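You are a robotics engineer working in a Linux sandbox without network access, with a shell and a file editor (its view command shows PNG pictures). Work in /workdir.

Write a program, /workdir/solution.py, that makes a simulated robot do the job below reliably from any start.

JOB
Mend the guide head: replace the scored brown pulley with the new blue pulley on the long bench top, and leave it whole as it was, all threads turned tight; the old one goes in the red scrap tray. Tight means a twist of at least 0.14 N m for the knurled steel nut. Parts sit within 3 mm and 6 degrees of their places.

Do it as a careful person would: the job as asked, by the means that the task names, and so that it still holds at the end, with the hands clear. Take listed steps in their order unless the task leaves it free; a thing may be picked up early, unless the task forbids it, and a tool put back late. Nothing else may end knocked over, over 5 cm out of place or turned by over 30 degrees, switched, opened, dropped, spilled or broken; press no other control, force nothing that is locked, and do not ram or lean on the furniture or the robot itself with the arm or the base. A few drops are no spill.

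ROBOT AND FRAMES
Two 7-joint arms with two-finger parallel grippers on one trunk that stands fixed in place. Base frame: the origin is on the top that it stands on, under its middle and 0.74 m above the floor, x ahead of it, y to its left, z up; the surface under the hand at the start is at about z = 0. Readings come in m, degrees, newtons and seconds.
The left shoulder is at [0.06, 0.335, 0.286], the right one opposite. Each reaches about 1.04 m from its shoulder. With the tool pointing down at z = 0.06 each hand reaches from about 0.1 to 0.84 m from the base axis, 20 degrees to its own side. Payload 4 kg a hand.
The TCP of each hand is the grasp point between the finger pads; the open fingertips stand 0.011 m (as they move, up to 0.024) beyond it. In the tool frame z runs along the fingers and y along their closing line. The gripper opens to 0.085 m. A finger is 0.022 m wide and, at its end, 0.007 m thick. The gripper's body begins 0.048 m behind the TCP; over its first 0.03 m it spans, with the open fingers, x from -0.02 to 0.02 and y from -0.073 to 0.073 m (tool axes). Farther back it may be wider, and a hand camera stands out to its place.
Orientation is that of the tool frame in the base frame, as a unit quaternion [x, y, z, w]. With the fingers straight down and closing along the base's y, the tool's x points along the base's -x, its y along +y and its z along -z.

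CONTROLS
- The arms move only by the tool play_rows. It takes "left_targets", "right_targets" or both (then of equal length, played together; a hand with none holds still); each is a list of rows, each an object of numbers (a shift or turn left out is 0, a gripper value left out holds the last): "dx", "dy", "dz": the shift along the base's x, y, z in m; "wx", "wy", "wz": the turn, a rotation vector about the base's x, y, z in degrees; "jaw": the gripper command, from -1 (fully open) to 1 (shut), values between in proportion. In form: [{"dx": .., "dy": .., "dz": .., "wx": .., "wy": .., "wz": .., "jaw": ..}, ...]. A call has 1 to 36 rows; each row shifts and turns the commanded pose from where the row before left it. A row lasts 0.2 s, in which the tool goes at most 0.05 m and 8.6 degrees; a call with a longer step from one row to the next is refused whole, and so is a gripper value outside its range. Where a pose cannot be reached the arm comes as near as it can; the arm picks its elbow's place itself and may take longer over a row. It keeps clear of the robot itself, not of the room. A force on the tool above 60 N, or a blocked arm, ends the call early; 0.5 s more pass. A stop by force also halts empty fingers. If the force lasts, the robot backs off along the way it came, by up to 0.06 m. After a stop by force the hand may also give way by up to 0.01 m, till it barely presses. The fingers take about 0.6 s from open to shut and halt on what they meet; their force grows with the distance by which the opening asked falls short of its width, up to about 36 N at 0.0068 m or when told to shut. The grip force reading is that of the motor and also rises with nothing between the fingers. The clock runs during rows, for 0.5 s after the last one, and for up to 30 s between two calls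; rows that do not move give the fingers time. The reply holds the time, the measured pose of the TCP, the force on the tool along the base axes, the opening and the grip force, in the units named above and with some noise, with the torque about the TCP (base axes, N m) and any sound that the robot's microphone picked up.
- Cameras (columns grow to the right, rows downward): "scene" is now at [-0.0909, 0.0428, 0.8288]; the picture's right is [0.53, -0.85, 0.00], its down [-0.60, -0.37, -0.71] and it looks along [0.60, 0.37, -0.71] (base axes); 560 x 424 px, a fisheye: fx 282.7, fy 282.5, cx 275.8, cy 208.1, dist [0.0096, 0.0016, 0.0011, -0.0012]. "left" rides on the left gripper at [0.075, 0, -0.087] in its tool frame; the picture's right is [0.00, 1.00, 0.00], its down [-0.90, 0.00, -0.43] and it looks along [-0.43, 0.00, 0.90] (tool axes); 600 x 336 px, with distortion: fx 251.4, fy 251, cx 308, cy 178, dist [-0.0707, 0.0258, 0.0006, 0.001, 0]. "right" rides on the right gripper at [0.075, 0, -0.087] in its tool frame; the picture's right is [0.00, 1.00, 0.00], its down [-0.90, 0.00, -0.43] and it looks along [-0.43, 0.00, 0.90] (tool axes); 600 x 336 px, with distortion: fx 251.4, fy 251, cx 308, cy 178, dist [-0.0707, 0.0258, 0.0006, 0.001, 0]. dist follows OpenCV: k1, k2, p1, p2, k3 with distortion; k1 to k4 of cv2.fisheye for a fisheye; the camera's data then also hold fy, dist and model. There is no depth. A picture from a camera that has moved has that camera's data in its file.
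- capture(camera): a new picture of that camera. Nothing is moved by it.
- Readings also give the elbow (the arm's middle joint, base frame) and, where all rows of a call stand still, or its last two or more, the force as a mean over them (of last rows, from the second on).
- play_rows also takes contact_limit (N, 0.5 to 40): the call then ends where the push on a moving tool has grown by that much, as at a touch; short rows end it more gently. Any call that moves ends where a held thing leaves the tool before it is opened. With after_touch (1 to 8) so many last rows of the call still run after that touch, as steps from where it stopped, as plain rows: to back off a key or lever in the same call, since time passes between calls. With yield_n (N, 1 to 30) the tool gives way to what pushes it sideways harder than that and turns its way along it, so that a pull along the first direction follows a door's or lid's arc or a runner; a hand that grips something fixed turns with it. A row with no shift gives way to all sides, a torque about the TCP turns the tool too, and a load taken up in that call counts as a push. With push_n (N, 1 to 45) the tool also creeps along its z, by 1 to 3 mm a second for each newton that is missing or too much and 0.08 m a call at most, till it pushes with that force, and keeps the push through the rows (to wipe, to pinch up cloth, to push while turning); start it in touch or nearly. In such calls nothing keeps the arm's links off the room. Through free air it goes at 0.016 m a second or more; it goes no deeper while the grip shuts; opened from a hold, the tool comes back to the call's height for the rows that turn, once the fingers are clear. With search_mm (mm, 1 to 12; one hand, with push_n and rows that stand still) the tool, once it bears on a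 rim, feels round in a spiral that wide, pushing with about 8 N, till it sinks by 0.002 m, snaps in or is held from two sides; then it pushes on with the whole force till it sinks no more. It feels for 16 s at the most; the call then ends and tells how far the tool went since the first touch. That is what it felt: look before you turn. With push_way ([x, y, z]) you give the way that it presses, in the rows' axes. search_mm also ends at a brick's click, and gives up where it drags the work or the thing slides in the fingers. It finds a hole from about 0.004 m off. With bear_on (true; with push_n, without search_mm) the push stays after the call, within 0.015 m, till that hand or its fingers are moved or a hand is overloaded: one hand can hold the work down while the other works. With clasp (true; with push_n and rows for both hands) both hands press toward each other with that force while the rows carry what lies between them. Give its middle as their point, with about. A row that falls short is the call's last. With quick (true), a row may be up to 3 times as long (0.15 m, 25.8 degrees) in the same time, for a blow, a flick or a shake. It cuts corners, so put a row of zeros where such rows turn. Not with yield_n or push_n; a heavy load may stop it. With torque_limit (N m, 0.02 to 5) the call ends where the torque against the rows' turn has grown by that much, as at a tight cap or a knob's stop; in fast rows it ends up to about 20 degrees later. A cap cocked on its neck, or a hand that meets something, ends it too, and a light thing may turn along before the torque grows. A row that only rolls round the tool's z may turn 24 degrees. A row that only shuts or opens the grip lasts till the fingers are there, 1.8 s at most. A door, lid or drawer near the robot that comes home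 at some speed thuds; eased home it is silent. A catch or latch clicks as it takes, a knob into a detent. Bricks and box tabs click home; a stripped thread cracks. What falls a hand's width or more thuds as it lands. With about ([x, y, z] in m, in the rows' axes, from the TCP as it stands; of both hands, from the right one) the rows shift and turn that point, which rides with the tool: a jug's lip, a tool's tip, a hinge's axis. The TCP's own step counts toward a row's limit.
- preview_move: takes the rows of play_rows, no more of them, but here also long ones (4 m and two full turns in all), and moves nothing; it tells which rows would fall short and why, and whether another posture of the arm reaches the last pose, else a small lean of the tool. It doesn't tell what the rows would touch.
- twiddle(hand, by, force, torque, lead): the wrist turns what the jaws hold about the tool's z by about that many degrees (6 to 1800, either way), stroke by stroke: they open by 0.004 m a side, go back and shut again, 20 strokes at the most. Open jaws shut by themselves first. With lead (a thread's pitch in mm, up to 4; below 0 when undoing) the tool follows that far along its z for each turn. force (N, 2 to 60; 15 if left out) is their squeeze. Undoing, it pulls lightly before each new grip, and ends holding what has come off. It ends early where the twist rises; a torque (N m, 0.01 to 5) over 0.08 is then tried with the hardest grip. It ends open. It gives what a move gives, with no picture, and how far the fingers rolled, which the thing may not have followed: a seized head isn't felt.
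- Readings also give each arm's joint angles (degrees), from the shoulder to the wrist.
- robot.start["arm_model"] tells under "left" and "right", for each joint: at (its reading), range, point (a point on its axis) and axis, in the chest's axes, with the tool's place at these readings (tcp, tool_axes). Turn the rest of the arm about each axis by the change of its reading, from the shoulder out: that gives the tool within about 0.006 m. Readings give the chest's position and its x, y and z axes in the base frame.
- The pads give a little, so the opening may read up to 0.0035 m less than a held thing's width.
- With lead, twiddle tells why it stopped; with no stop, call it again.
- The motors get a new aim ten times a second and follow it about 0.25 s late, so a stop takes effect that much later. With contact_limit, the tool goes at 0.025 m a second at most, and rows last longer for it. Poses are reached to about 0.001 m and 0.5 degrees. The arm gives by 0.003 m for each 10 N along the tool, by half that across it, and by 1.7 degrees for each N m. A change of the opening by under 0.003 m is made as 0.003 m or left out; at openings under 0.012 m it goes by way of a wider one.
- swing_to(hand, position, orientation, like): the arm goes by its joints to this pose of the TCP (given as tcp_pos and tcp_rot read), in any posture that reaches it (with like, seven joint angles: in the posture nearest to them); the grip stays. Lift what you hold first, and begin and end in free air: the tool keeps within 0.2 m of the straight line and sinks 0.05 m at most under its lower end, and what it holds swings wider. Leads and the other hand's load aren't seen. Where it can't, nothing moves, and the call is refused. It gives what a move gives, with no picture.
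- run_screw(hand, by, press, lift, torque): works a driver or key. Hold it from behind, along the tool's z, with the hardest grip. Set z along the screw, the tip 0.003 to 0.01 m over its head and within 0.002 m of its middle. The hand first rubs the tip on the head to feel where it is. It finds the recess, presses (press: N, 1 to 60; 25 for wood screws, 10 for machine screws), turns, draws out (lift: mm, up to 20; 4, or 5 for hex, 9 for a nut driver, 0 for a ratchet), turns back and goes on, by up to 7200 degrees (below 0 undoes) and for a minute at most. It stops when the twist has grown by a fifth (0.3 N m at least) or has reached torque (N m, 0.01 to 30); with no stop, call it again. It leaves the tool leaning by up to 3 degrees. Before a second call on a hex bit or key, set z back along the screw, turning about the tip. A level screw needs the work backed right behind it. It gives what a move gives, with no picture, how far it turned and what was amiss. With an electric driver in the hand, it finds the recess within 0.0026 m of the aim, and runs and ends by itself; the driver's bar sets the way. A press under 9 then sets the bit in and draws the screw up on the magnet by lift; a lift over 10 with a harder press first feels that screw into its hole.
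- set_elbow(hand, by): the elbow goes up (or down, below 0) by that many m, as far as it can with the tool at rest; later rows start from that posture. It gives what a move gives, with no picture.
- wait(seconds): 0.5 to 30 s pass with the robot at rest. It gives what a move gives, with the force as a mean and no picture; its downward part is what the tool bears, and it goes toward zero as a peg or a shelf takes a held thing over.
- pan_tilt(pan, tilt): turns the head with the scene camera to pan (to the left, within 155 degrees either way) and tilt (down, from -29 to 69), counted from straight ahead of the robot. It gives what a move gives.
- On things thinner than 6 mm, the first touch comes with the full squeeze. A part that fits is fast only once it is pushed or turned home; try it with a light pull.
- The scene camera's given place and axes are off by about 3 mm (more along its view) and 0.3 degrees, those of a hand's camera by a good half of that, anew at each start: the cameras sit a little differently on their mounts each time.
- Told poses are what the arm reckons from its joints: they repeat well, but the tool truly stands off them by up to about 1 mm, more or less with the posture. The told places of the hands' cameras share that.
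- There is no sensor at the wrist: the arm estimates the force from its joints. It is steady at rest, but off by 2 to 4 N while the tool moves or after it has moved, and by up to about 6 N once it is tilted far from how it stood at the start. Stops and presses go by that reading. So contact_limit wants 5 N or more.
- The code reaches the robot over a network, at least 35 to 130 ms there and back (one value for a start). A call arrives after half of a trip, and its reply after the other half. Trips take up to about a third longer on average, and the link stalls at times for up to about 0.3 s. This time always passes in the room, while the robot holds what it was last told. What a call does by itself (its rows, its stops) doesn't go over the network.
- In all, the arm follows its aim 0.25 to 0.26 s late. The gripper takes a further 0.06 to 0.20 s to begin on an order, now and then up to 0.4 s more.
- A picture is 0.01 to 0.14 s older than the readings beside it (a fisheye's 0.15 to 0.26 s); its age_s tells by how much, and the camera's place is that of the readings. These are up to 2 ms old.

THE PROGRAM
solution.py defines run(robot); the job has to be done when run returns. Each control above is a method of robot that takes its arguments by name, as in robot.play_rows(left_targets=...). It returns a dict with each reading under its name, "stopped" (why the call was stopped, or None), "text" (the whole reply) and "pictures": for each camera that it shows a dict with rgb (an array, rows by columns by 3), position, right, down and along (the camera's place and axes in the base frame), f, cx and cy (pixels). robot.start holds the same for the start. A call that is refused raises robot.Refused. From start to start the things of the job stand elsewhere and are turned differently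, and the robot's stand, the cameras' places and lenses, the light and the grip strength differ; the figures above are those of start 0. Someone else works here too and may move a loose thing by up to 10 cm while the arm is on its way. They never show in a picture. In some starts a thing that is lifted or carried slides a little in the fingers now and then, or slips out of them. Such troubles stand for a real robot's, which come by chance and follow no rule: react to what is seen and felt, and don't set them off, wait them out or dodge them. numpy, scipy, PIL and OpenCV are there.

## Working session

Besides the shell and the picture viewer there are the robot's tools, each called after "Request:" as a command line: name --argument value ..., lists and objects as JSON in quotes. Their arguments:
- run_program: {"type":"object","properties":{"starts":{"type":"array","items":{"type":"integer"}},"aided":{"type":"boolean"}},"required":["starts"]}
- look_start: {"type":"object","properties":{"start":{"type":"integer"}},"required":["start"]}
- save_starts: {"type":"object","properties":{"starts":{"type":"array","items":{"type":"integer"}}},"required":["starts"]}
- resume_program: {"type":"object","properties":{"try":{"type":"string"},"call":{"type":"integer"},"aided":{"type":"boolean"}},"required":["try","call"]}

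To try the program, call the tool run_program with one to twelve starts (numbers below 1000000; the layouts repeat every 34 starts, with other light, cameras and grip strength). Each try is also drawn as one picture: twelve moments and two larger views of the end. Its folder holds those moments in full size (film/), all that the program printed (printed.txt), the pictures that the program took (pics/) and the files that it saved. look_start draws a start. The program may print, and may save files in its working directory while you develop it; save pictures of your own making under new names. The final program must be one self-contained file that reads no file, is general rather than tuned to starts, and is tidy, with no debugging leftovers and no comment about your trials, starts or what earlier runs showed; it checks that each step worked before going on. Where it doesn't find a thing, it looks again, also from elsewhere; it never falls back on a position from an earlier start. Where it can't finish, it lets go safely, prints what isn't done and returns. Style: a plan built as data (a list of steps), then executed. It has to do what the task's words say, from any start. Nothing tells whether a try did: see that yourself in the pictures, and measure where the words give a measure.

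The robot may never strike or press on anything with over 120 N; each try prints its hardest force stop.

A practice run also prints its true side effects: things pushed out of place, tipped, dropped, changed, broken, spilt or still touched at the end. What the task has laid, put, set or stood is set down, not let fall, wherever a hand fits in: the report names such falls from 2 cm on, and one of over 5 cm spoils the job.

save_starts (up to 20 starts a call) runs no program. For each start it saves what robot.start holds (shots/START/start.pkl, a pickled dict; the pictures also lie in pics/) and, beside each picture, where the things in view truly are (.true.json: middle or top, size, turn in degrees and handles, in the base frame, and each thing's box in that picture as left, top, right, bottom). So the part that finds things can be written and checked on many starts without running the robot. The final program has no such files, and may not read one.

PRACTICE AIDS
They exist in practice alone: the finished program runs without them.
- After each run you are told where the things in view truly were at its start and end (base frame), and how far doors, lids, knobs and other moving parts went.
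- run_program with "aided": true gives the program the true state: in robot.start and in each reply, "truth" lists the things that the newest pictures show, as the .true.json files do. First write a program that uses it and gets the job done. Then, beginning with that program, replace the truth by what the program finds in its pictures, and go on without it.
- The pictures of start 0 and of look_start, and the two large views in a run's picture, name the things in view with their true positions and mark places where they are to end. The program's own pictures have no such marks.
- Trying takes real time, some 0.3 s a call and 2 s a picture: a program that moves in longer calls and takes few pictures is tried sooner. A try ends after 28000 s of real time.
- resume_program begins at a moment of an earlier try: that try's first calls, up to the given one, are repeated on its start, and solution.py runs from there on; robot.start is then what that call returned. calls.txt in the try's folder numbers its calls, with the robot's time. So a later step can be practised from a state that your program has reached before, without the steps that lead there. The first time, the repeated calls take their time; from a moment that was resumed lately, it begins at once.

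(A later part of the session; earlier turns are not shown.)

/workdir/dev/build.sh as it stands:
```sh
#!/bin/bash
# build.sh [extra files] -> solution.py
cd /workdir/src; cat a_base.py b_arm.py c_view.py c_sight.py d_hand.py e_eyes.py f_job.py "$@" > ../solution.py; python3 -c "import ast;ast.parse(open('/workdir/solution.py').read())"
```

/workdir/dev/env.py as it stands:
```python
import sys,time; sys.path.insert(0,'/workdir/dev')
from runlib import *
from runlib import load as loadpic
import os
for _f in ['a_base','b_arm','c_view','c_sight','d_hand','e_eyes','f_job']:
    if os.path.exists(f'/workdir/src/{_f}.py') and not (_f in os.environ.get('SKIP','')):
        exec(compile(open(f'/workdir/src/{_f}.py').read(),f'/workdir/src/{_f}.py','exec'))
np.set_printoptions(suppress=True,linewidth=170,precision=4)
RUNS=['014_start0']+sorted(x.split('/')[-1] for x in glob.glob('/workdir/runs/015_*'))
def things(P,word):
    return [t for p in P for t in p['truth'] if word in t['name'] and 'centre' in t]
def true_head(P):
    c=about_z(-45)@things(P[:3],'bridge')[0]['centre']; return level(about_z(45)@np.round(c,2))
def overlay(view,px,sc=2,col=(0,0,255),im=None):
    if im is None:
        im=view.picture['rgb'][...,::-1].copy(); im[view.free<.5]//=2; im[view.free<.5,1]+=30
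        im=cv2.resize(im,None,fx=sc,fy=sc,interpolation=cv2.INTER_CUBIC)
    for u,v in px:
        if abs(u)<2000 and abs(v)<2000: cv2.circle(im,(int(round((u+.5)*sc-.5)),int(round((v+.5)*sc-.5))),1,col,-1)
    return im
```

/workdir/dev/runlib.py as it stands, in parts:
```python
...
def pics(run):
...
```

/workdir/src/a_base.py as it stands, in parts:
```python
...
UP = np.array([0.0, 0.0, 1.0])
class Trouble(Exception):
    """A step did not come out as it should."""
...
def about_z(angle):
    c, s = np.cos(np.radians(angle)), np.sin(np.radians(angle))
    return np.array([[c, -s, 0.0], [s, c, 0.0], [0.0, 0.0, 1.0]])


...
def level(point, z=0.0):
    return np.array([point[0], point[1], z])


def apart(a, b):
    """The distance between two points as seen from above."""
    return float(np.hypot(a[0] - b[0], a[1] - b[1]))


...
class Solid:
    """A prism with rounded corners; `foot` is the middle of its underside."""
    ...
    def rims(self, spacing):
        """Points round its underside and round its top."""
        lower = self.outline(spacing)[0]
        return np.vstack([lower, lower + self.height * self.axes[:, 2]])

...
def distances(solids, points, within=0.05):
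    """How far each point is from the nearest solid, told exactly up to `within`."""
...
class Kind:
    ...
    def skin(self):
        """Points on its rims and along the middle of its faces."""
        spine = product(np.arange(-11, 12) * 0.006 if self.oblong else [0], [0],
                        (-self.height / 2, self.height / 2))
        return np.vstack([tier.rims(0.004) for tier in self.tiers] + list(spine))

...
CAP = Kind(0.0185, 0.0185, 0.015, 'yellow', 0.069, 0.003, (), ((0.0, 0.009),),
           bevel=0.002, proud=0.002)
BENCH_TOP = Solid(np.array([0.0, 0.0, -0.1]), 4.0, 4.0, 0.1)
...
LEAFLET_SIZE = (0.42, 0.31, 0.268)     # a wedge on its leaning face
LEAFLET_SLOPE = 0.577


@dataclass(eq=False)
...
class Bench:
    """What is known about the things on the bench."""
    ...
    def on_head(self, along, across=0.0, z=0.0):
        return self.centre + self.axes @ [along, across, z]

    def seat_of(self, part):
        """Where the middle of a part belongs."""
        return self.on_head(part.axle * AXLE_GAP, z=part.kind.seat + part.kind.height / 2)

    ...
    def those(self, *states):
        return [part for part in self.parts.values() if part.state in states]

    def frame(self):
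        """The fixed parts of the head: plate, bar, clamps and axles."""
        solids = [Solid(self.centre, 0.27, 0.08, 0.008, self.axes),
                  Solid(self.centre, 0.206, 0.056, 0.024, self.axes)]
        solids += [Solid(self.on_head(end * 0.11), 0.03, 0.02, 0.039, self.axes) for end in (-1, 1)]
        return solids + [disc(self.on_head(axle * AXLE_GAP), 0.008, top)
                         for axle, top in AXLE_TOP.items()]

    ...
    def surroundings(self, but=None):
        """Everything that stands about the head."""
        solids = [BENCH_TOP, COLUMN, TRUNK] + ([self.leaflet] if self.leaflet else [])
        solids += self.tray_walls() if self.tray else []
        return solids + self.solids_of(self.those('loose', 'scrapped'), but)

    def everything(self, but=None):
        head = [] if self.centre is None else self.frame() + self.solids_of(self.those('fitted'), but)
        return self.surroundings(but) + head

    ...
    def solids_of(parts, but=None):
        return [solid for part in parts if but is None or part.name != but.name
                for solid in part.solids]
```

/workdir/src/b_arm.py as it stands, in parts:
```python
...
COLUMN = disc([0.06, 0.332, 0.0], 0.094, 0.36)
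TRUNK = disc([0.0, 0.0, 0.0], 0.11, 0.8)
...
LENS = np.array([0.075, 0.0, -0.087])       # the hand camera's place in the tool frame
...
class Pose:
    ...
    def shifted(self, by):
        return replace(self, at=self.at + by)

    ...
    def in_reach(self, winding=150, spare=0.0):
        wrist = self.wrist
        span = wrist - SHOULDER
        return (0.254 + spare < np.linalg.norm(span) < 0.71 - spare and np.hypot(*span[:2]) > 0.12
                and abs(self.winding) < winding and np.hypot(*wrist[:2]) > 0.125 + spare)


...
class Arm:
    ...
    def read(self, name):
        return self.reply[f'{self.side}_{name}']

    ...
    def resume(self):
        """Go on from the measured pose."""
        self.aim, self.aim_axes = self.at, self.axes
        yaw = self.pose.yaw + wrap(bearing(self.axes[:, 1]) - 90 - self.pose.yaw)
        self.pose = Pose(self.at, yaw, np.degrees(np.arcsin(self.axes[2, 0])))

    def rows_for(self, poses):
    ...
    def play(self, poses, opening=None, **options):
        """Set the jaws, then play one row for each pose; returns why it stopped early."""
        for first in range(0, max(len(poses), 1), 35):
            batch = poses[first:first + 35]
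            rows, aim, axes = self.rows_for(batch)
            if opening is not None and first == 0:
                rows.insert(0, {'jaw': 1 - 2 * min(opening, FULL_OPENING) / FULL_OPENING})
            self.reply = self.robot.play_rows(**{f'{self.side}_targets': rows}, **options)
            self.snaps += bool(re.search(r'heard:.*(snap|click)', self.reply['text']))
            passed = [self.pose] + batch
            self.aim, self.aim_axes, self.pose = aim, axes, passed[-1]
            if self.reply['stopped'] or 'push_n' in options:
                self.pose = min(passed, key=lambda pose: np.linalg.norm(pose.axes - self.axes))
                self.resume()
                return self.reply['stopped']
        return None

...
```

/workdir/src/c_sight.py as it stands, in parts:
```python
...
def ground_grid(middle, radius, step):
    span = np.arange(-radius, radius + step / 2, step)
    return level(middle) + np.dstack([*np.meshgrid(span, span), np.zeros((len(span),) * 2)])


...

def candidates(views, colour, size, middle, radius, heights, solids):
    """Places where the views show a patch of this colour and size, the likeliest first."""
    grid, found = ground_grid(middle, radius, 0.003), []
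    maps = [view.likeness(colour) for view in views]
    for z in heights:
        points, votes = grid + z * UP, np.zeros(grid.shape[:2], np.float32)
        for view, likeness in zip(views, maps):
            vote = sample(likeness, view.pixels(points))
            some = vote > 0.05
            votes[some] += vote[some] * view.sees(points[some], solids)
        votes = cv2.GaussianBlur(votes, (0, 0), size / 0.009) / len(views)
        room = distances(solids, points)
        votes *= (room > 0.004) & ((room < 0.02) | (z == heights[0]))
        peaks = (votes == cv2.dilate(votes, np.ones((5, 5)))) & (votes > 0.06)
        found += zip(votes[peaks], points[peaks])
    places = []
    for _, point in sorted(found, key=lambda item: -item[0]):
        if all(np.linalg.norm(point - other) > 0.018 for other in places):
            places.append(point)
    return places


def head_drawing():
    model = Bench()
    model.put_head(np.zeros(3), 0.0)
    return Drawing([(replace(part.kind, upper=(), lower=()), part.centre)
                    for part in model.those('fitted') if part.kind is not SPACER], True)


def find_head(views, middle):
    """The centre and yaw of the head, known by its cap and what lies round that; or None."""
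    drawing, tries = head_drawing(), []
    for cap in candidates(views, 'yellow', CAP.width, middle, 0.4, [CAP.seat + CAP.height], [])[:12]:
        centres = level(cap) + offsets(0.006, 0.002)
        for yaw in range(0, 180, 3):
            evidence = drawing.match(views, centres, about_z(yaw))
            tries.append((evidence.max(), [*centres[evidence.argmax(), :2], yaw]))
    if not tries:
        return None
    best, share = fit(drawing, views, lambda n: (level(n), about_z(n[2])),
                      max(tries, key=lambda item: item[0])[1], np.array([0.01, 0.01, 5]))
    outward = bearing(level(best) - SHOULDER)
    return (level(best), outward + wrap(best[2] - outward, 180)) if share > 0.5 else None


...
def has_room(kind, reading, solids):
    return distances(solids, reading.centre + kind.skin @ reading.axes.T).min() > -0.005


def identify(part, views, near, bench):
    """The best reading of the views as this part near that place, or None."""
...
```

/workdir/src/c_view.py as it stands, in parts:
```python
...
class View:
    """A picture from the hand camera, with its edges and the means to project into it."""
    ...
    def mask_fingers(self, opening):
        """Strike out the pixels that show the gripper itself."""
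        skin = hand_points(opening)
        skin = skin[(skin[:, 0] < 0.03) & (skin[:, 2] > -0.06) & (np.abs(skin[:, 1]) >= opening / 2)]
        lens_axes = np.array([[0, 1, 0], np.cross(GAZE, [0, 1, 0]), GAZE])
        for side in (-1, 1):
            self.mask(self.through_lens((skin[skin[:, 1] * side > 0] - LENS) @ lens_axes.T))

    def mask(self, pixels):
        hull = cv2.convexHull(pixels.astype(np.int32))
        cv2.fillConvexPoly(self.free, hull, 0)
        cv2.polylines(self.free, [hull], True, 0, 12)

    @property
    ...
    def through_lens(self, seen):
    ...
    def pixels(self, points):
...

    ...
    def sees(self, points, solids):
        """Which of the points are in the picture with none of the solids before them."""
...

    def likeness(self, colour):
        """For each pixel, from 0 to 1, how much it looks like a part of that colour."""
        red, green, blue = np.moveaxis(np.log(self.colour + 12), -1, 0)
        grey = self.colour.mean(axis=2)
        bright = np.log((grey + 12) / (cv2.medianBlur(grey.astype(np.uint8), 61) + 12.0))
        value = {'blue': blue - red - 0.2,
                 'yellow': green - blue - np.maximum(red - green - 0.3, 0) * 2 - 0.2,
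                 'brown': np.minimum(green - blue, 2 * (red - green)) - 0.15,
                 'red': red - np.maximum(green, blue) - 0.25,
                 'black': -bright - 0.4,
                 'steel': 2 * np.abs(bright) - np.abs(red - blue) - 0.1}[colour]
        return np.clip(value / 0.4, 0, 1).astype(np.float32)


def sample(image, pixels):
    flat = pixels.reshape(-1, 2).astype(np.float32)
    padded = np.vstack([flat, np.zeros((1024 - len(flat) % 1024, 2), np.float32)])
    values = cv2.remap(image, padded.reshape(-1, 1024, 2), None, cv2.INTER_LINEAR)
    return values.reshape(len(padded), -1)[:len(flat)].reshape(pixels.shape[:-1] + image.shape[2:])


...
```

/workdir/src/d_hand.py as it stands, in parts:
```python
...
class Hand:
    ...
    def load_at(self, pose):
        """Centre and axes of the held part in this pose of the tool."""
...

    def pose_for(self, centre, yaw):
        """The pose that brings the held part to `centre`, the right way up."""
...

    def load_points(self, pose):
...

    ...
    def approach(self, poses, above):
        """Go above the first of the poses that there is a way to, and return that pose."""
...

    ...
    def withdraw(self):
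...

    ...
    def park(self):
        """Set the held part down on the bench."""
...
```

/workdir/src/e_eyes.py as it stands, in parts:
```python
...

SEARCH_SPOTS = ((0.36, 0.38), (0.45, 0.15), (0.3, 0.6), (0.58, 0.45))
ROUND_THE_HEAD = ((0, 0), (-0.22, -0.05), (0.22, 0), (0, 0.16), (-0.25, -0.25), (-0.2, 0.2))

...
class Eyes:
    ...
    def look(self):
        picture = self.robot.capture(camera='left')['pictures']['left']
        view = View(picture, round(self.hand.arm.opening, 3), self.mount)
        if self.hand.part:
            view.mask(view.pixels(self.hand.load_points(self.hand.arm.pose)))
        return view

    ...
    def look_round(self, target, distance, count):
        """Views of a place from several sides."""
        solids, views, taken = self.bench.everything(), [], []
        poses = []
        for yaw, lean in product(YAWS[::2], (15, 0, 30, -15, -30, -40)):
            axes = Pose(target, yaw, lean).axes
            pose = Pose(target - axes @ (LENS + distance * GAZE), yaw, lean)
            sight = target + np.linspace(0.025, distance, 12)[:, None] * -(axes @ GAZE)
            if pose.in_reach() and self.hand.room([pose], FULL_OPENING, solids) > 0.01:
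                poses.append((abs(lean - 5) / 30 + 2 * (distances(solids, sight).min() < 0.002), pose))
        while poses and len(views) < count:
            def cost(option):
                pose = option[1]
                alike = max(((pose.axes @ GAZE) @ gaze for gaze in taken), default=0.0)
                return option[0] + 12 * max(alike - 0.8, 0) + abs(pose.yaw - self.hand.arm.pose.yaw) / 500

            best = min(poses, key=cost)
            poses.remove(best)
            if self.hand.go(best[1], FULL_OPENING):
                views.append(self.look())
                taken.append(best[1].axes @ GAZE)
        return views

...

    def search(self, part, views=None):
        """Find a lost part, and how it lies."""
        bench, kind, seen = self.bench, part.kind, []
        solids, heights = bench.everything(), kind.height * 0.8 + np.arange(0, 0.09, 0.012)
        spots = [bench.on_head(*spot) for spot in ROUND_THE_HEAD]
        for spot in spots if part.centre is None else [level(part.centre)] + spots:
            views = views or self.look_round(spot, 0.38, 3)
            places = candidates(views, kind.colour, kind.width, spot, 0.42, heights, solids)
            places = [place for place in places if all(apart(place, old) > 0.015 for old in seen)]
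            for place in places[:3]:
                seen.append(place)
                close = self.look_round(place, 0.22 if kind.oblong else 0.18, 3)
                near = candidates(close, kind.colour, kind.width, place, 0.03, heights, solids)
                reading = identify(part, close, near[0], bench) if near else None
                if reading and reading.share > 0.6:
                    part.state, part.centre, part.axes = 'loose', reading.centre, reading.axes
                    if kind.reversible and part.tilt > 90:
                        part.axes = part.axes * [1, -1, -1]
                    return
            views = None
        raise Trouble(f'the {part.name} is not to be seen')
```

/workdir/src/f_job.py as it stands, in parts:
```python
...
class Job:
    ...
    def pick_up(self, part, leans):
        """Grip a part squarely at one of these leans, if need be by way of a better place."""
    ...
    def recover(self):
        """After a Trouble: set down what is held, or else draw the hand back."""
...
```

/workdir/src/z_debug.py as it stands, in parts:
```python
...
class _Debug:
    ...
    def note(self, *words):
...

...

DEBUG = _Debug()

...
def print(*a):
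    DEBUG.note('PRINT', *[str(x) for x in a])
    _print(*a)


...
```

View /workdir/dev/g.png

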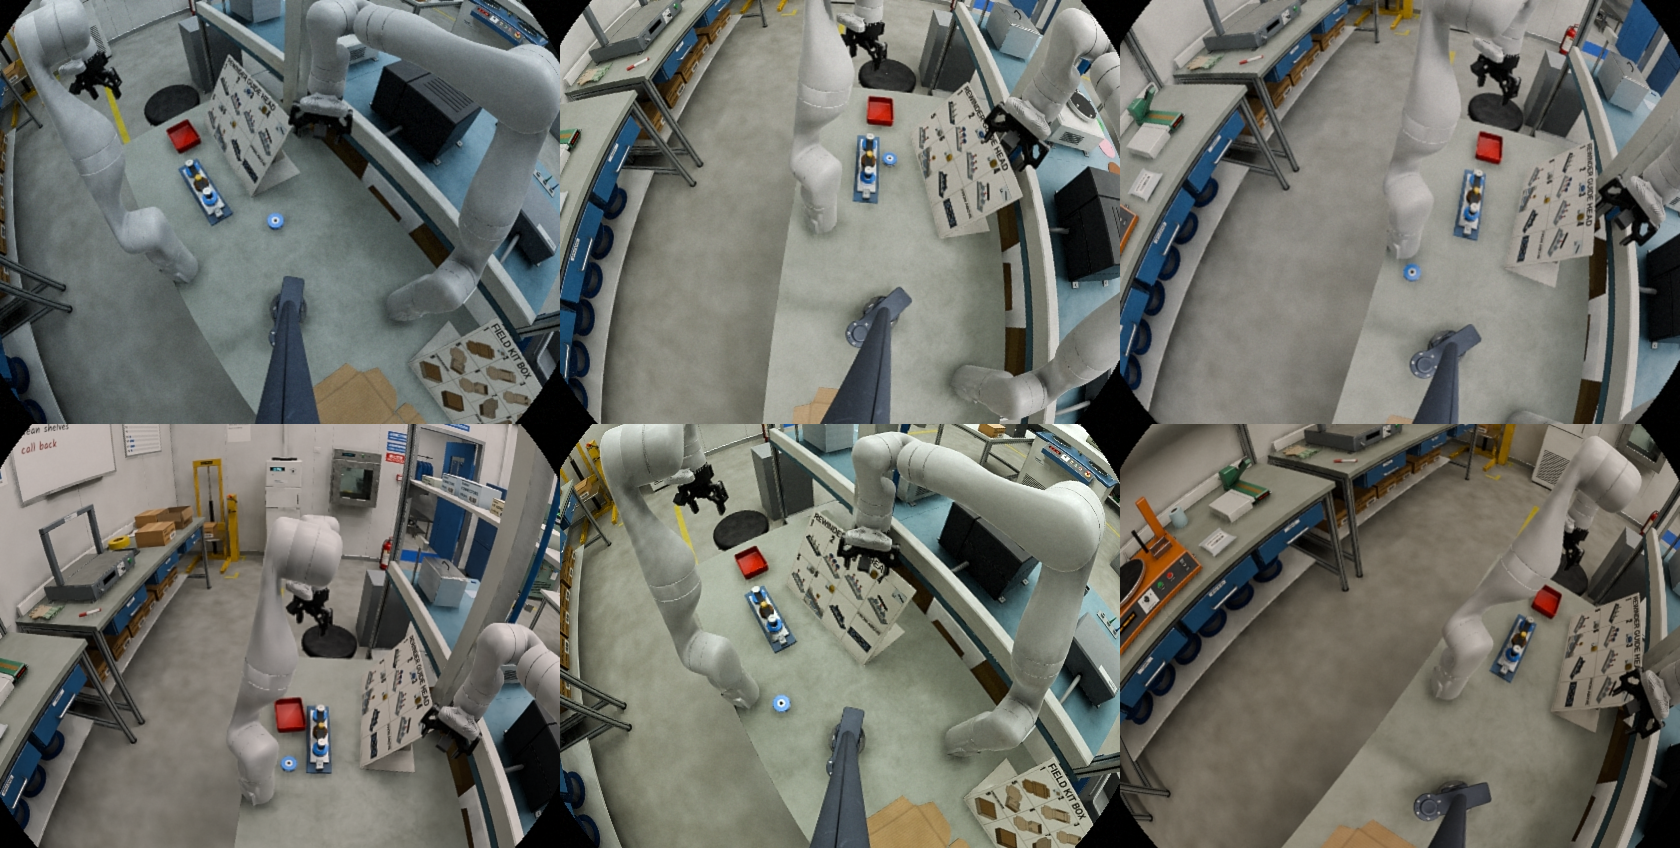

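```bash
cd /workdir; python3 - <<'EOF'
s=open('src/a_base.py').read()
s=s.replace('''        solids = [BENCH_TOP, COLUMN, TRUNK] + ([self.leaflet] if self.leaflet else [])
''','''        solids = [BENCH_TOP, COLUMN, TRUNK]
        if self.leaflet:
            side = np.sign((self.leaflet.foot - self.centre) @ self.axes[:, 1])
            beyond = Solid(self.on_head(0, side * (WORK_DEPTH + 0.5)), 4.0, 1.0, 2.0, self.axes)
            solids += [self.leaflet, beyond]
''')
s=s.replace("LEAFLET_SLOPE = 0.577\n","LEAFLET_SLOPE = 0.577\nWORK_DEPTH = 0.34       # from the head to the back of the bench, where the hand keeps out\n")
open('src/a_base.py','w').write(s)

s=open('src/b_arm.py').read()
s=s.replace('''        for first in range(0, max(len(poses), 1), 35):
            batch = poses[first:first + 35]
            rows, aim, axes = self.rows_for(batch)
''','''        for first in range(0, max(len(poses), 1), 32):
            batch = poses[first:first + 32]
            rows, aim, axes = self.rows_for(batch)
            if rows and np.linalg.norm([rows[0][turn] for turn in ('wx', 'wy', 'wz')]) > 8.5:
                rows[:1] = [{name: value / 4 for name, value in rows[0].items()}] * 4
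''')
open('src/b_arm.py','w').write(s)

s=open('src/c_view.py').read()
s=s.replace('''            self.mask(self.through_lens((skin[skin[:, 1] * side > 0] - LENS) @ lens_axes.T))

    def mask(self, pixels):
        hull = cv2.convexHull(pixels.astype(np.int32))
        cv2.fillConvexPoly(self.free, hull, 0)
        cv2.polylines(self.free, [hull], True, 0, 12)
''','''            blank(self.free, self.through_lens((skin[skin[:, 1] * side > 0] - LENS) @ lens_axes.T), 6)
''')
s=s.replace('''def sample(image, pixels):''','''def blank(image, pixels, margin):
    """Clear the patch of an image that these pixels span."""
    hull = cv2.convexHull(np.clip(np.round(pixels), -5000, 5000).astype(np.int32))
    cv2.fillConvexPoly(image, hull, 0)
    cv2.polylines(image, [hull], True, 0, 2 * margin)


def sample(image, pixels):''')
s=s.replace('''    def likeness(self, colour):
        """For each pixel, from 0 to 1, how much it looks like a part of that colour."""''','''    def likeness(self, colour, known=()):
        """For each pixel, from 0 to 1, how much it looks like that colour; known solids aside."""''')
s=s.replace('''        return np.clip(value / 0.4, 0, 1).astype(np.float32)
''','''        likeness = np.clip(value / 0.4, 0, 1).astype(np.float32)
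        for solid in known:
            blank(likeness, self.pixels(solid.rims(0.006)), 2)
        return likeness
''')
open('src/c_view.py','w').write(s)

s=open('src/c_sight.py').read()
old=s[s.index("def candidates("):s.index("def head_drawing")]
new='''def candidates(views, kind, middle, radius, heights, solids=(), known=()):
    """Places where the views show a patch like this kind of part, the likeliest first."""
    grid, found = ground_grid(middle, radius + kind.width, 0.003), []
    maps = [view.likeness(kind.colour, known) for view in views]
    for z in heights:
        points, votes = grid + z * UP, np.zeros(grid.shape[:2], np.float32)
        for view, likeness in zip(views, maps):
            vote = sample(likeness, view.pixels(points))
            some = vote > 0.05
            votes[some] += vote[some] * view.sees(points[some], solids) / len(views)
        votes = cv2.GaussianBlur(votes, (0, 0), kind.width / 0.009, borderType=cv2.BORDER_CONSTANT)
        room = distances(solids, points)
        borne = (room > 0.004) & ((room < kind.height + 0.002) | (z == heights[0]))
        peaks = (votes == cv2.dilate(votes, np.ones((5, 5)))) & (votes > 0.06) & borne
        found += zip(votes[peaks], points[peaks])
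    places = []
    for _, point in sorted(found, key=lambda item: -item[0]):
        if apart(point, middle) < radius and all(apart(point, other) > 0.018 for other in places):
            places.append(point)
    return places


'''
s=s.replace(old,new)
s=s.replace("candidates(views, 'yellow', CAP.width, middle, 0.4, [CAP.seat + CAP.height], [])","candidates(views, CAP, middle, 0.4, [CAP.seat + CAP.height])")
s=s.replace('''    return distances(solids, reading.centre + kind.skin @ reading.axes.T).min() > -0.005
''','''    core = kind.skin * [1 - 0.4 * kind.width / kind.length, 0.6, 0.3]
    points = reading.centre + np.vstack([kind.skin, core]) @ reading.axes.T
    return distances(solids, points).min() > -0.0045
''')
open('src/c_sight.py','w').write(s)

s=open('src/e_eyes.py').read()
s=s.replace("((0.36, 0.38), (0.45, 0.15), (0.3, 0.6), (0.58, 0.45))","((0.36, 0.38), (0.28, 0.22), (0.3, 0.56), (0.5, 0.5))")
s=s.replace("((0, 0), (-0.22, -0.05), (0.22, 0), (0, 0.16), (-0.25, -0.25), (-0.2, 0.2))","((0, 0), (-0.22, -0.08), (0.22, 0), (0, 0.16), (-0.25, 0.15))")
s=s.replace("view.mask(view.pixels(self.hand.load_points(self.hand.arm.pose)))","blank(view.free, view.pixels(self.hand.load_points(self.hand.arm.pose)), 6)")
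s=s.replace("        solids, heights = bench.everything(), kind.height * 0.8 + np.arange(0, 0.09, 0.012)\n","""        solids, heights = bench.everything(), kind.height * 0.8 + np.arange(0, 0.09, 0.012)
        known = bench.solids_of(other for other in bench.those('fitted', 'loose', 'scrapped')
                                if other.kind.colour == kind.colour)
""")
s=s.replace("candidates(views, kind.colour, kind.width, spot, 0.42, heights, solids)","candidates(views, kind, bench.centre, 0.5, heights, solids, known)")
s=s.replace("candidates(close, kind.colour, kind.width, place, 0.03, heights, solids)","candidates(close, kind, place, 0.03, heights, solids, known)")
s=s.replace("        while poses and len(views) < count:\n            def cost","        for _ in range(min(len(poses), count + 5)):\n            if len(views) == count:\n                break\n\n            def cost")
open('src/e_eyes.py','w').write(s)
EOF
cat >> dev/env.py <<'EOF'
def bench_of(p):
    S=p['state']; b=Bench(); b.centre,b.axes=S['_']['centre'],S['_']['axes']
    b.tray=S['_']['tray'] and Solid(**S['_']['tray']); b.leaflet=S['_']['leaflet'] and Solid(**S['_']['leaflet'])
    for k,q in b.parts.items(): q.state,q.centre,q.axes=S[k]
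    return b
def view_of(p,mount=None):
    return View(loadpic(p['file']),round(p['state']['_']['opening'],3),p['state']['_']['mount'] if mount is None else mount)
EOF
python3 - <<'EOF'
exec(open('/workdir/dev/env.py').read())
P={p['n']:p for p in pics('016_start12')}
for ns,cl in (((4,7),None),((178,181,184),None),((315,318,321),(324,328,331))):
    b=bench_of(P[max(ns[-1],34)]); part=b.parts['new pulley']; kind=part.kind; V=[view_of(P[n],P[34]['state']['_']['mount']) for n in ns]
    solids, heights = b.everything(), kind.height * 0.8 + np.arange(0, 0.09, 0.012)
    known = b.solids_of(o for o in b.those('fitted', 'loose', 'scrapped') if o.kind.colour == kind.colour)
    t=time.time(); C=candidates(V,kind,b.centre,.5,heights,solids,known); print(np.array(C[:4]),time.time()-t)
    if cl:
        V=[view_of(P[n]) for n in cl]; near=candidates(V,kind,C[0],.03,heights,solids,known); print(near); print(identify(part,V,near[0],b))
EOF
```

```text
[[0.2287 0.2853 0.0144]
 [0.2677 0.2463 0.0144]
 [0.2707 0.0963 0.0144]
 [0.3967 0.4503 0.0144]] 1.8830246925354004
[[0.2587 0.0933 0.0144]
 [0.2707 0.2433 0.0144]
 [0.2287 0.2853 0.0144]
 [0.4327 0.4083 0.0144]] 1.9836788177490234
[[0.3217 0.0423 0.0144]
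 [0.2617 0.2433 0.0144]
 [0.2287 0.2703 0.0144]] 1.4012880325317383
[array([0.3227, 0.0403, 0.0144])]
Reading(centre=array([0.323 , 0.0417, 0.009 ]), axes=array([[1., 0., 0.],
       [0., 1., 0.],
       [0., 0., 1.]]), share=np.float64(0.8493150684931506), evidence=np.float64(100.93612036449547))
```

```bash
cd /workdir; python3 - <<'EOF'
s=open('src/e_eyes.py').read()
a=s.index("    def search(self, part, views=None):")
s=s[:a]+'''    def likely_places(self, kind, views, middle, radius):
        """Where a lost part may be: first on the open bench, then among the other things."""
        bench = self.bench
        solids, parts = bench.everything(), bench.those('fitted', 'loose', 'scrapped')
        heights = kind.height * 0.8 + np.arange(0, 0.09, 0.012)
        alike = bench.solids_of(part for part in parts if part.kind.colour == kind.colour)
        return (candidates(views, kind, middle, radius, heights[:1], solids,
                           bench.frame() + bench.solids_of(parts)),
                candidates(views, kind, middle, radius, heights, solids, alike))

    def search(self, part, views=None):
        """Find a lost part, and how it lies."""
        bench, kind, seen = self.bench, part.kind, []
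        spots = [bench.on_head(*spot) for spot in ROUND_THE_HEAD]
        for spot in spots if part.centre is None else [level(part.centre)] + spots:
            views = views or self.look_round(spot, 0.38, 3)
            in_the_open, anywhere = self.likely_places(kind, views, bench.centre, 0.5)
            for place in in_the_open[:1] + anywhere[:2] + in_the_open[1:3]:
                if any(apart(place, old) < 0.015 for old in seen):
                    continue
                seen.append(place)
                close = self.look_round(place, 0.22 if kind.oblong else 0.18, 3)
                near = self.likely_places(kind, close, place, 0.03)[1]
                reading = identify(part, close, near[0], bench) if near else None
                if reading and reading.share > 0.6:
                    part.state, part.centre, part.axes = 'loose', reading.centre, reading.axes
                    if kind.reversible and part.tilt > 90:
                        part.axes = part.axes * [1, -1, -1]
                    return
            views = None
        raise Trouble(f'the {part.name} is not to be seen')
'''
open('src/e_eyes.py','w').write(s)
EOF
cat > src/y_drop.py <<'EOF'


# practice only: let parts fall, to gather views and to try the recovery
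ROUND_THE_HEAD = ROUND_THE_HEAD[:1]
_rng = np.random.default_rng(0)


def _true(job, part, since):
    word = {'old pulley': 'brown', 'new pulley': 'blue'}.get(part.name, part.name.split()[-1])
    others = [p.centre for p in job.bench.parts.values() if p is not part and p.centre is not None and p.kind is part.kind]
    for _, _, rep, _ in DEBUG.pics[since:][::-1]:
        T = rep['truth']
        for t in T['things'] if isinstance(T, dict) else T:
            if word in t['name'] and 'centre' in t and all(np.linalg.norm(o - t['centre']) > 0.008 for o in others):
                return t


def _drop(job, part):
    hand, arm, bench = job.hand, job.arm, job.bench
    way = about_z(_rng.uniform(0, 360))[:, 0]
    start = level(bench.seat_of(part) + way * _rng.uniform(-0.03, 0.04), 0.1 + part.kind.height / 2)
    hand.approach((hand.pose_for(start, yaw) for yaw in ([-135., -315.] if part.kind.oblong else [-135., -90., -180., -45., -225.])), 0.0)
    speed = _rng.choice([0.0, 0.01, 0.02])
    rows = [dict(dx=float(way[0] * speed), dy=float(way[1] * speed), jaw=1 - 2 * (part.kind.width + 0.012) / 0.085)] * 3
    if not arm.pose.shifted(3 * speed * way).in_reach():
        rows = [dict(jaw=rows[0]['jaw'])]
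    arm.reply = job.robot.play_rows(left_targets=rows)
    arm.resume()
    part.state, part.centre, hand.part = 'lost', hand.load_at(arm.pose)[0], None
    since = len(DEBUG.pics)
    DEBUG.note('DROP', part, since)
    hand.withdraw()
    try:
        job.eyes.search(part)
    except Trouble:
        pass
    t = _true(job, part, since)
    tilt = t and (min(t['tilt'], 180 - t['tilt']) if part.kind.reversible else t['tilt'])
    good = t is not None and part.state == 'loose' and np.linalg.norm(part.centre - t['centre']) < 0.006 and abs(part.tilt - tilt) < 20
    DEBUG.note('RESULT', part, 'good' if good else 'BAD', str(t and (t['centre'], t['tilt'])), str(t and ((t['centre'] - bench.centre) @ bench.axes).round(3).tolist()))
    if not good:
        if t is None or t['centre'][2] < -0.05:
            part.state, part.centre = 'scrapped', np.array([5., 5., 0.])
            return False
        job.eyes.look_round(np.array(t['centre']), 0.22 if part.kind.oblong else 0.18, 3)
        part.state, part.centre, part.axes = 'loose', np.array(t['centre']), about_z(t['yaw'])
        return tilt < 3
    return True


def _exercise(count):
    def step(job, part):
        for _ in range(count + 1):
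            for attempt in range(3):
                try:
                    job.pick_up(part, (0, 5, -5, 10, -10))
                    DEBUG.note('HELD', part)
                    break
                except Trouble as e:
                    DEBUG.note('PRINT', e)
                    job.recover()
            else:
                DEBUG.note('GAVEUP', part)
                if part.state == 'lost':
                    part.state = 'loose'
                return
            if _ == count:
                return job.hand.park()
            if not _drop(job, part):
                return
    return step


PLAN = PLAN[:2] + [(_exercise(2), 'cap', ''), PLAN[3], (_exercise(3), 'far nut', ''), PLAN[4], (_exercise(2), 'near nut', ''),
                   (_exercise(2), 'bridge', ''), (_exercise(2), 'spacer', ''), (_exercise(2), 'old pulley', '')]
_plain_run = run


def run(robot):
    global _rng
    _rng = np.random.default_rng(int(robot.start['pictures']['scene']['rgb'].sum()))
    _plain_run(robot)
EOF
sed -i 's/    _print(\*a)$/    if not QUIET:\n        _print(*a)/' src/z_debug.py; sed -i 's/^DEBUG = _Debug()/DEBUG = _Debug()\nQUIET = "_drop" in globals()/' src/z_debug.py; dev/build.sh y_drop.py z_debug.py; python3 -c "import solution"
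```

```text
(no output)
```

Request:
run_program --starts '[34,39,44,53,58,61]' --aided true

```text
start 34: the program ran to its end; ended at 2277 s after 1810 calls; force stops 0; side effects: head spacer1 on the floor; picture: runs/017_start34/film.png
truly, at the start (base frame, m): blue pulley middle [0.379, 0.393, 0.039], turned -135.0 degrees; blue pulley middle [0.369, 0.272, 0.009], turned 59.0 degrees; blue pulley middle [0.286, 0.3, 0.039], turned -135.0 degrees; brass spacer middle [0.286, 0.3, 0.054], turned -135.0 degrees; black bridge bar middle [0.332, 0.346, 0.065], turned -135.0 degrees; knurled steel nut middle [0.379, 0.393, 0.078], turned -135.0 degrees; knurled steel nut middle [0.286, 0.3, 0.078], turned -135.0 degrees; yellow axle cap middle [0.332, 0.346, 0.077], turned -135.0 degrees; scored brown pulley middle [0.332, 0.346, 0.039], turned -135.0 degrees; head scrap top [0.544, 0.502, 0.004], turned -135.0 degrees; leaflet middle [0.55, 0.148, 0.133], turned -131.0 degrees; red scrap tray middle [0.544, 0.502, 0.018], turned -135.0 degrees
truly, at the end (base frame, m): blue pulley middle [0.379, 0.394, 0.039], turned -134.0 degrees; brass spacer middle [0.379, 0.393, 0.054], turned -135.0 degrees; blue pulley middle [0.378, 0.27, 0.009], turned 60.0 degrees; blue pulley middle [0.286, 0.3, 0.039], turned -135.0 degrees; brass spacer middle [0.285, 0.3, 0.054], turned -135.0 degrees; black bridge bar middle [0.371, 0.31, 0.013], turned -133.0 degrees; knurled steel nut middle [0.319, 0.157, 0.013], turned 104.0 degrees; knurled steel nut middle [0.442, 0.187, 0.013], turned 134.0 degrees; yellow axle cap middle [0.504, 0.399, 0.008], turned 169.0 degrees; scored brown pulley middle [0.291, 0.473, 0.009], turned 31.0 degrees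; head scrap top [0.544, 0.502, 0.004], turned -135.0 degrees; red scrap tray middle [0.544, 0.502, 0.018], turned -135.0 degrees

start 39: the program ran to its end; ended at 1142 s after 619 calls; force stops 0; side effects: head nut0 on the floor; picture: runs/017_start39/film.png
truly, at the start (base frame, m): blue pulley middle [0.379, 0.393, 0.039], turned -135.0 degrees; blue pulley middle [0.187, 0.337, 0.009], turned -26.0 degrees; blue pulley middle [0.286, 0.3, 0.039], turned -135.0 degrees; brass spacer middle [0.286, 0.3, 0.054], turned -135.0 degrees; black bridge bar middle [0.332, 0.346, 0.065], turned -135.0 degrees; knurled steel nut middle [0.379, 0.393, 0.078], turned -135.0 degrees; knurled steel nut middle [0.286, 0.3, 0.078], turned -135.0 degrees; yellow axle cap middle [0.332, 0.346, 0.077], turned -135.0 degrees; scored brown pulley middle [0.332, 0.346, 0.039], turned -135.0 degrees; head scrap top [0.317, 0.476, 0.004], turned 54.0 degrees; red scrap tray middle [0.317, 0.476, 0.018], turned 54.0 degrees; leaflet middle [0.569, 0.223, 0.133], turned -142.0 degrees
truly, at the end (base frame, m):

start 44: the program ran to its end; ended at 1854 s after 886 calls; force stops 0; side effects: head nut0 on the floor; picture: runs/017_start44/film.png
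truly, at the start (base frame, m): blue pulley middle [0.344, 0.429, 0.039], turned -135.0 degrees; blue pulley middle [0.376, 0.354, 0.009], turned 120.0 degrees; blue pulley middle [0.25, 0.335, 0.039], turned -135.0 degrees; brass spacer middle [0.25, 0.335, 0.054], turned -135.0 degrees; black bridge bar middle [0.297, 0.382, 0.065], turned -135.0 degrees; knurled steel nut middle [0.344, 0.429, 0.078], turned -135.0 degrees; knurled steel nut middle [0.25, 0.335, 0.078], turned -135.0 degrees; yellow axle cap middle [0.297, 0.382, 0.077], turned -135.0 degrees; scored brown pulley middle [0.297, 0.382, 0.039], turned -135.0 degrees; head scrap top [0.509, 0.537, 0.004], turned -135.0 degrees; leaflet middle [0.494, 0.168, 0.133], turned -123.0 degrees; red scrap tray middle [0.509, 0.537, 0.018], turned -135.0 degrees
truly, at the end (base frame, m):

start 53: the program ran to its end; ended at 1793 s after 932 calls; force stops 0; side effects: head cap on the floor; picture: runs/017_start53/film.png
truly, at the start (base frame, m): blue pulley middle [0.379, 0.393, 0.039], turned -135.0 degrees; blue pulley middle [0.354, 0.277, 0.009], turned -150.0 degrees; blue pulley middle [0.286, 0.3, 0.039], turned -135.0 degrees; brass spacer middle [0.286, 0.3, 0.054], turned -135.0 degrees; black bridge bar middle [0.332, 0.346, 0.065], turned -135.0 degrees; knurled steel nut middle [0.379, 0.393, 0.078], turned -135.0 degrees; knurled steel nut middle [0.286, 0.3, 0.078], turned -135.0 degrees; yellow axle cap middle [0.332, 0.346, 0.077], turned -135.0 degrees; scored brown pulley middle [0.332, 0.346, 0.039], turned -135.0 degrees; head scrap top [0.544, 0.502, 0.004], turned -135.0 degrees; leaflet middle [0.456, 0.122, 0.133], turned -144.0 degrees; red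 scrap tray middle [0.544, 0.502, 0.018], turned -135.0 degrees
truly, at the end (base frame, m): blue pulley middle [0.379, 0.393, 0.039], turned -137.0 degrees; brass spacer middle [0.379, 0.393, 0.054], turned -133.0 degrees; blue pulley middle [0.355, 0.277, 0.009], turned -149.0 degrees; brass spacer middle [0.242, 0.397, 0.008], turned -38.0 degrees; blue pulley middle [0.285, 0.299, 0.039], turned -135.0 degrees; brass spacer middle [0.285, 0.3, 0.054], turned -141.0 degrees; black bridge bar middle [0.306, 0.46, 0.005], turned -136.0 degrees; knurled steel nut middle [0.511, 0.317, 0.009], turned -144.0 degrees; knurled steel nut middle [0.371, 0.279, 0.027], turned -69.0 degrees; scored brown pulley middle [-0.009, -0.093, 0.025], turned -143.0 degrees; head scrap top [0.544, 0.502, 0.004], turned -135.0 degrees; red scrap tray middle [0.544, 0.502, 0.018], turned -135.0 degrees; leaflet middle [0.457, 0.121, 0.133], turned -143.0 degrees

start 58: the program ran to its end; ended at 1342 s after 699 calls; force stops 0; side effects: head nut0 on the floor; picture: runs/017_start58/film.png
truly, at the start (base frame, m): blue pulley middle [0.414, 0.429, 0.039], turned -135.0 degrees; blue pulley middle [0.477, 0.346, 0.009], turned -26.0 degrees; blue pulley middle [0.321, 0.335, 0.039], turned -135.0 degrees; black bridge bar middle [0.368, 0.382, 0.065], turned -135.0 degrees; knurled steel nut middle [0.414, 0.429, 0.078], turned -135.0 degrees; knurled steel nut middle [0.321, 0.335, 0.078], turned -135.0 degrees; yellow axle cap middle [0.368, 0.382, 0.077], turned -135.0 degrees; scored brown pulley middle [0.368, 0.382, 0.039], turned -135.0 degrees; head scrap top [0.58, 0.537, 0.004], turned -135.0 degrees; leaflet middle [0.565, 0.164, 0.133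], turned -137.0 degrees; red scrap tray middle [0.58, 0.537, 0.018], turned -135.0 degrees
truly, at the end (base frame, m):

start 61: the program ran to its end; ended at 1499 s after 915 calls; force stops 0; side effects: none; picture: runs/017_start61/film.png
truly, at the start (base frame, m): blue pulley middle [0.379, 0.464, 0.039], turned -135.0 degrees; brass spacer middle [0.332, 0.417, 0.054], turned -135.0 degrees; blue pulley middle [0.286, 0.371, 0.039], turned -135.0 degrees; brass spacer middle [0.286, 0.371, 0.054], turned -135.0 degrees; black bridge bar middle [0.332, 0.417, 0.065], turned -135.0 degrees; knurled steel nut middle [0.379, 0.464, 0.078], turned -135.0 degrees; knurled steel nut middle [0.286, 0.371, 0.078], turned -135.0 degrees; yellow axle cap middle [0.332, 0.417, 0.077], turned -135.0 degrees; scored brown pulley middle [0.332, 0.417, 0.039], turned -135.0 degrees; head scrap top [0.544, 0.573, 0.004], turned -135.0 degrees; leaflet middle [0.578, 0.27, 0.133], turned -129.0 degrees; red scrap tray middle [0.544, 0.573, 0.018], turned -135.0 degrees
truly, at the end (base frame, m): blue pulley middle [0.379, 0.464, 0.039], turned -135.0 degrees; brass spacer middle [0.379, 0.464, 0.054], turned -132.0 degrees; blue pulley middle [0.15, 0.444, 0.009], turned -142.0 degrees; brass spacer middle [0.183, 0.433, 0.008], turned -16.0 degrees; blue pulley middle [0.285, 0.37, 0.039], turned -146.0 degrees; brass spacer middle [0.286, 0.371, 0.054], turned -140.0 degrees; black bridge bar middle [0.303, 0.482, 0.005], turned -130.0 degrees; knurled steel nut middle [0.116, 0.328, 0.012], turned -105.0 degrees; knurled steel nut middle [0.135, 0.351, 0.012], turned -18.0 degrees; yellow axle cap middle [0.459, 0.358, 0.009], turned -83.0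 degrees; scored brown pulley middle [0.389, 0.304, 0.009], turned -163.0 degrees; head scrap top [0.544, 0.573, 0.004], turned -135.0 degrees; leaflet middle [0.579, 0.269, 0.133], turned -128.0 degrees; red scrap tray middle [0.544, 0.573, 0.018], turned -135.0 degrees
```

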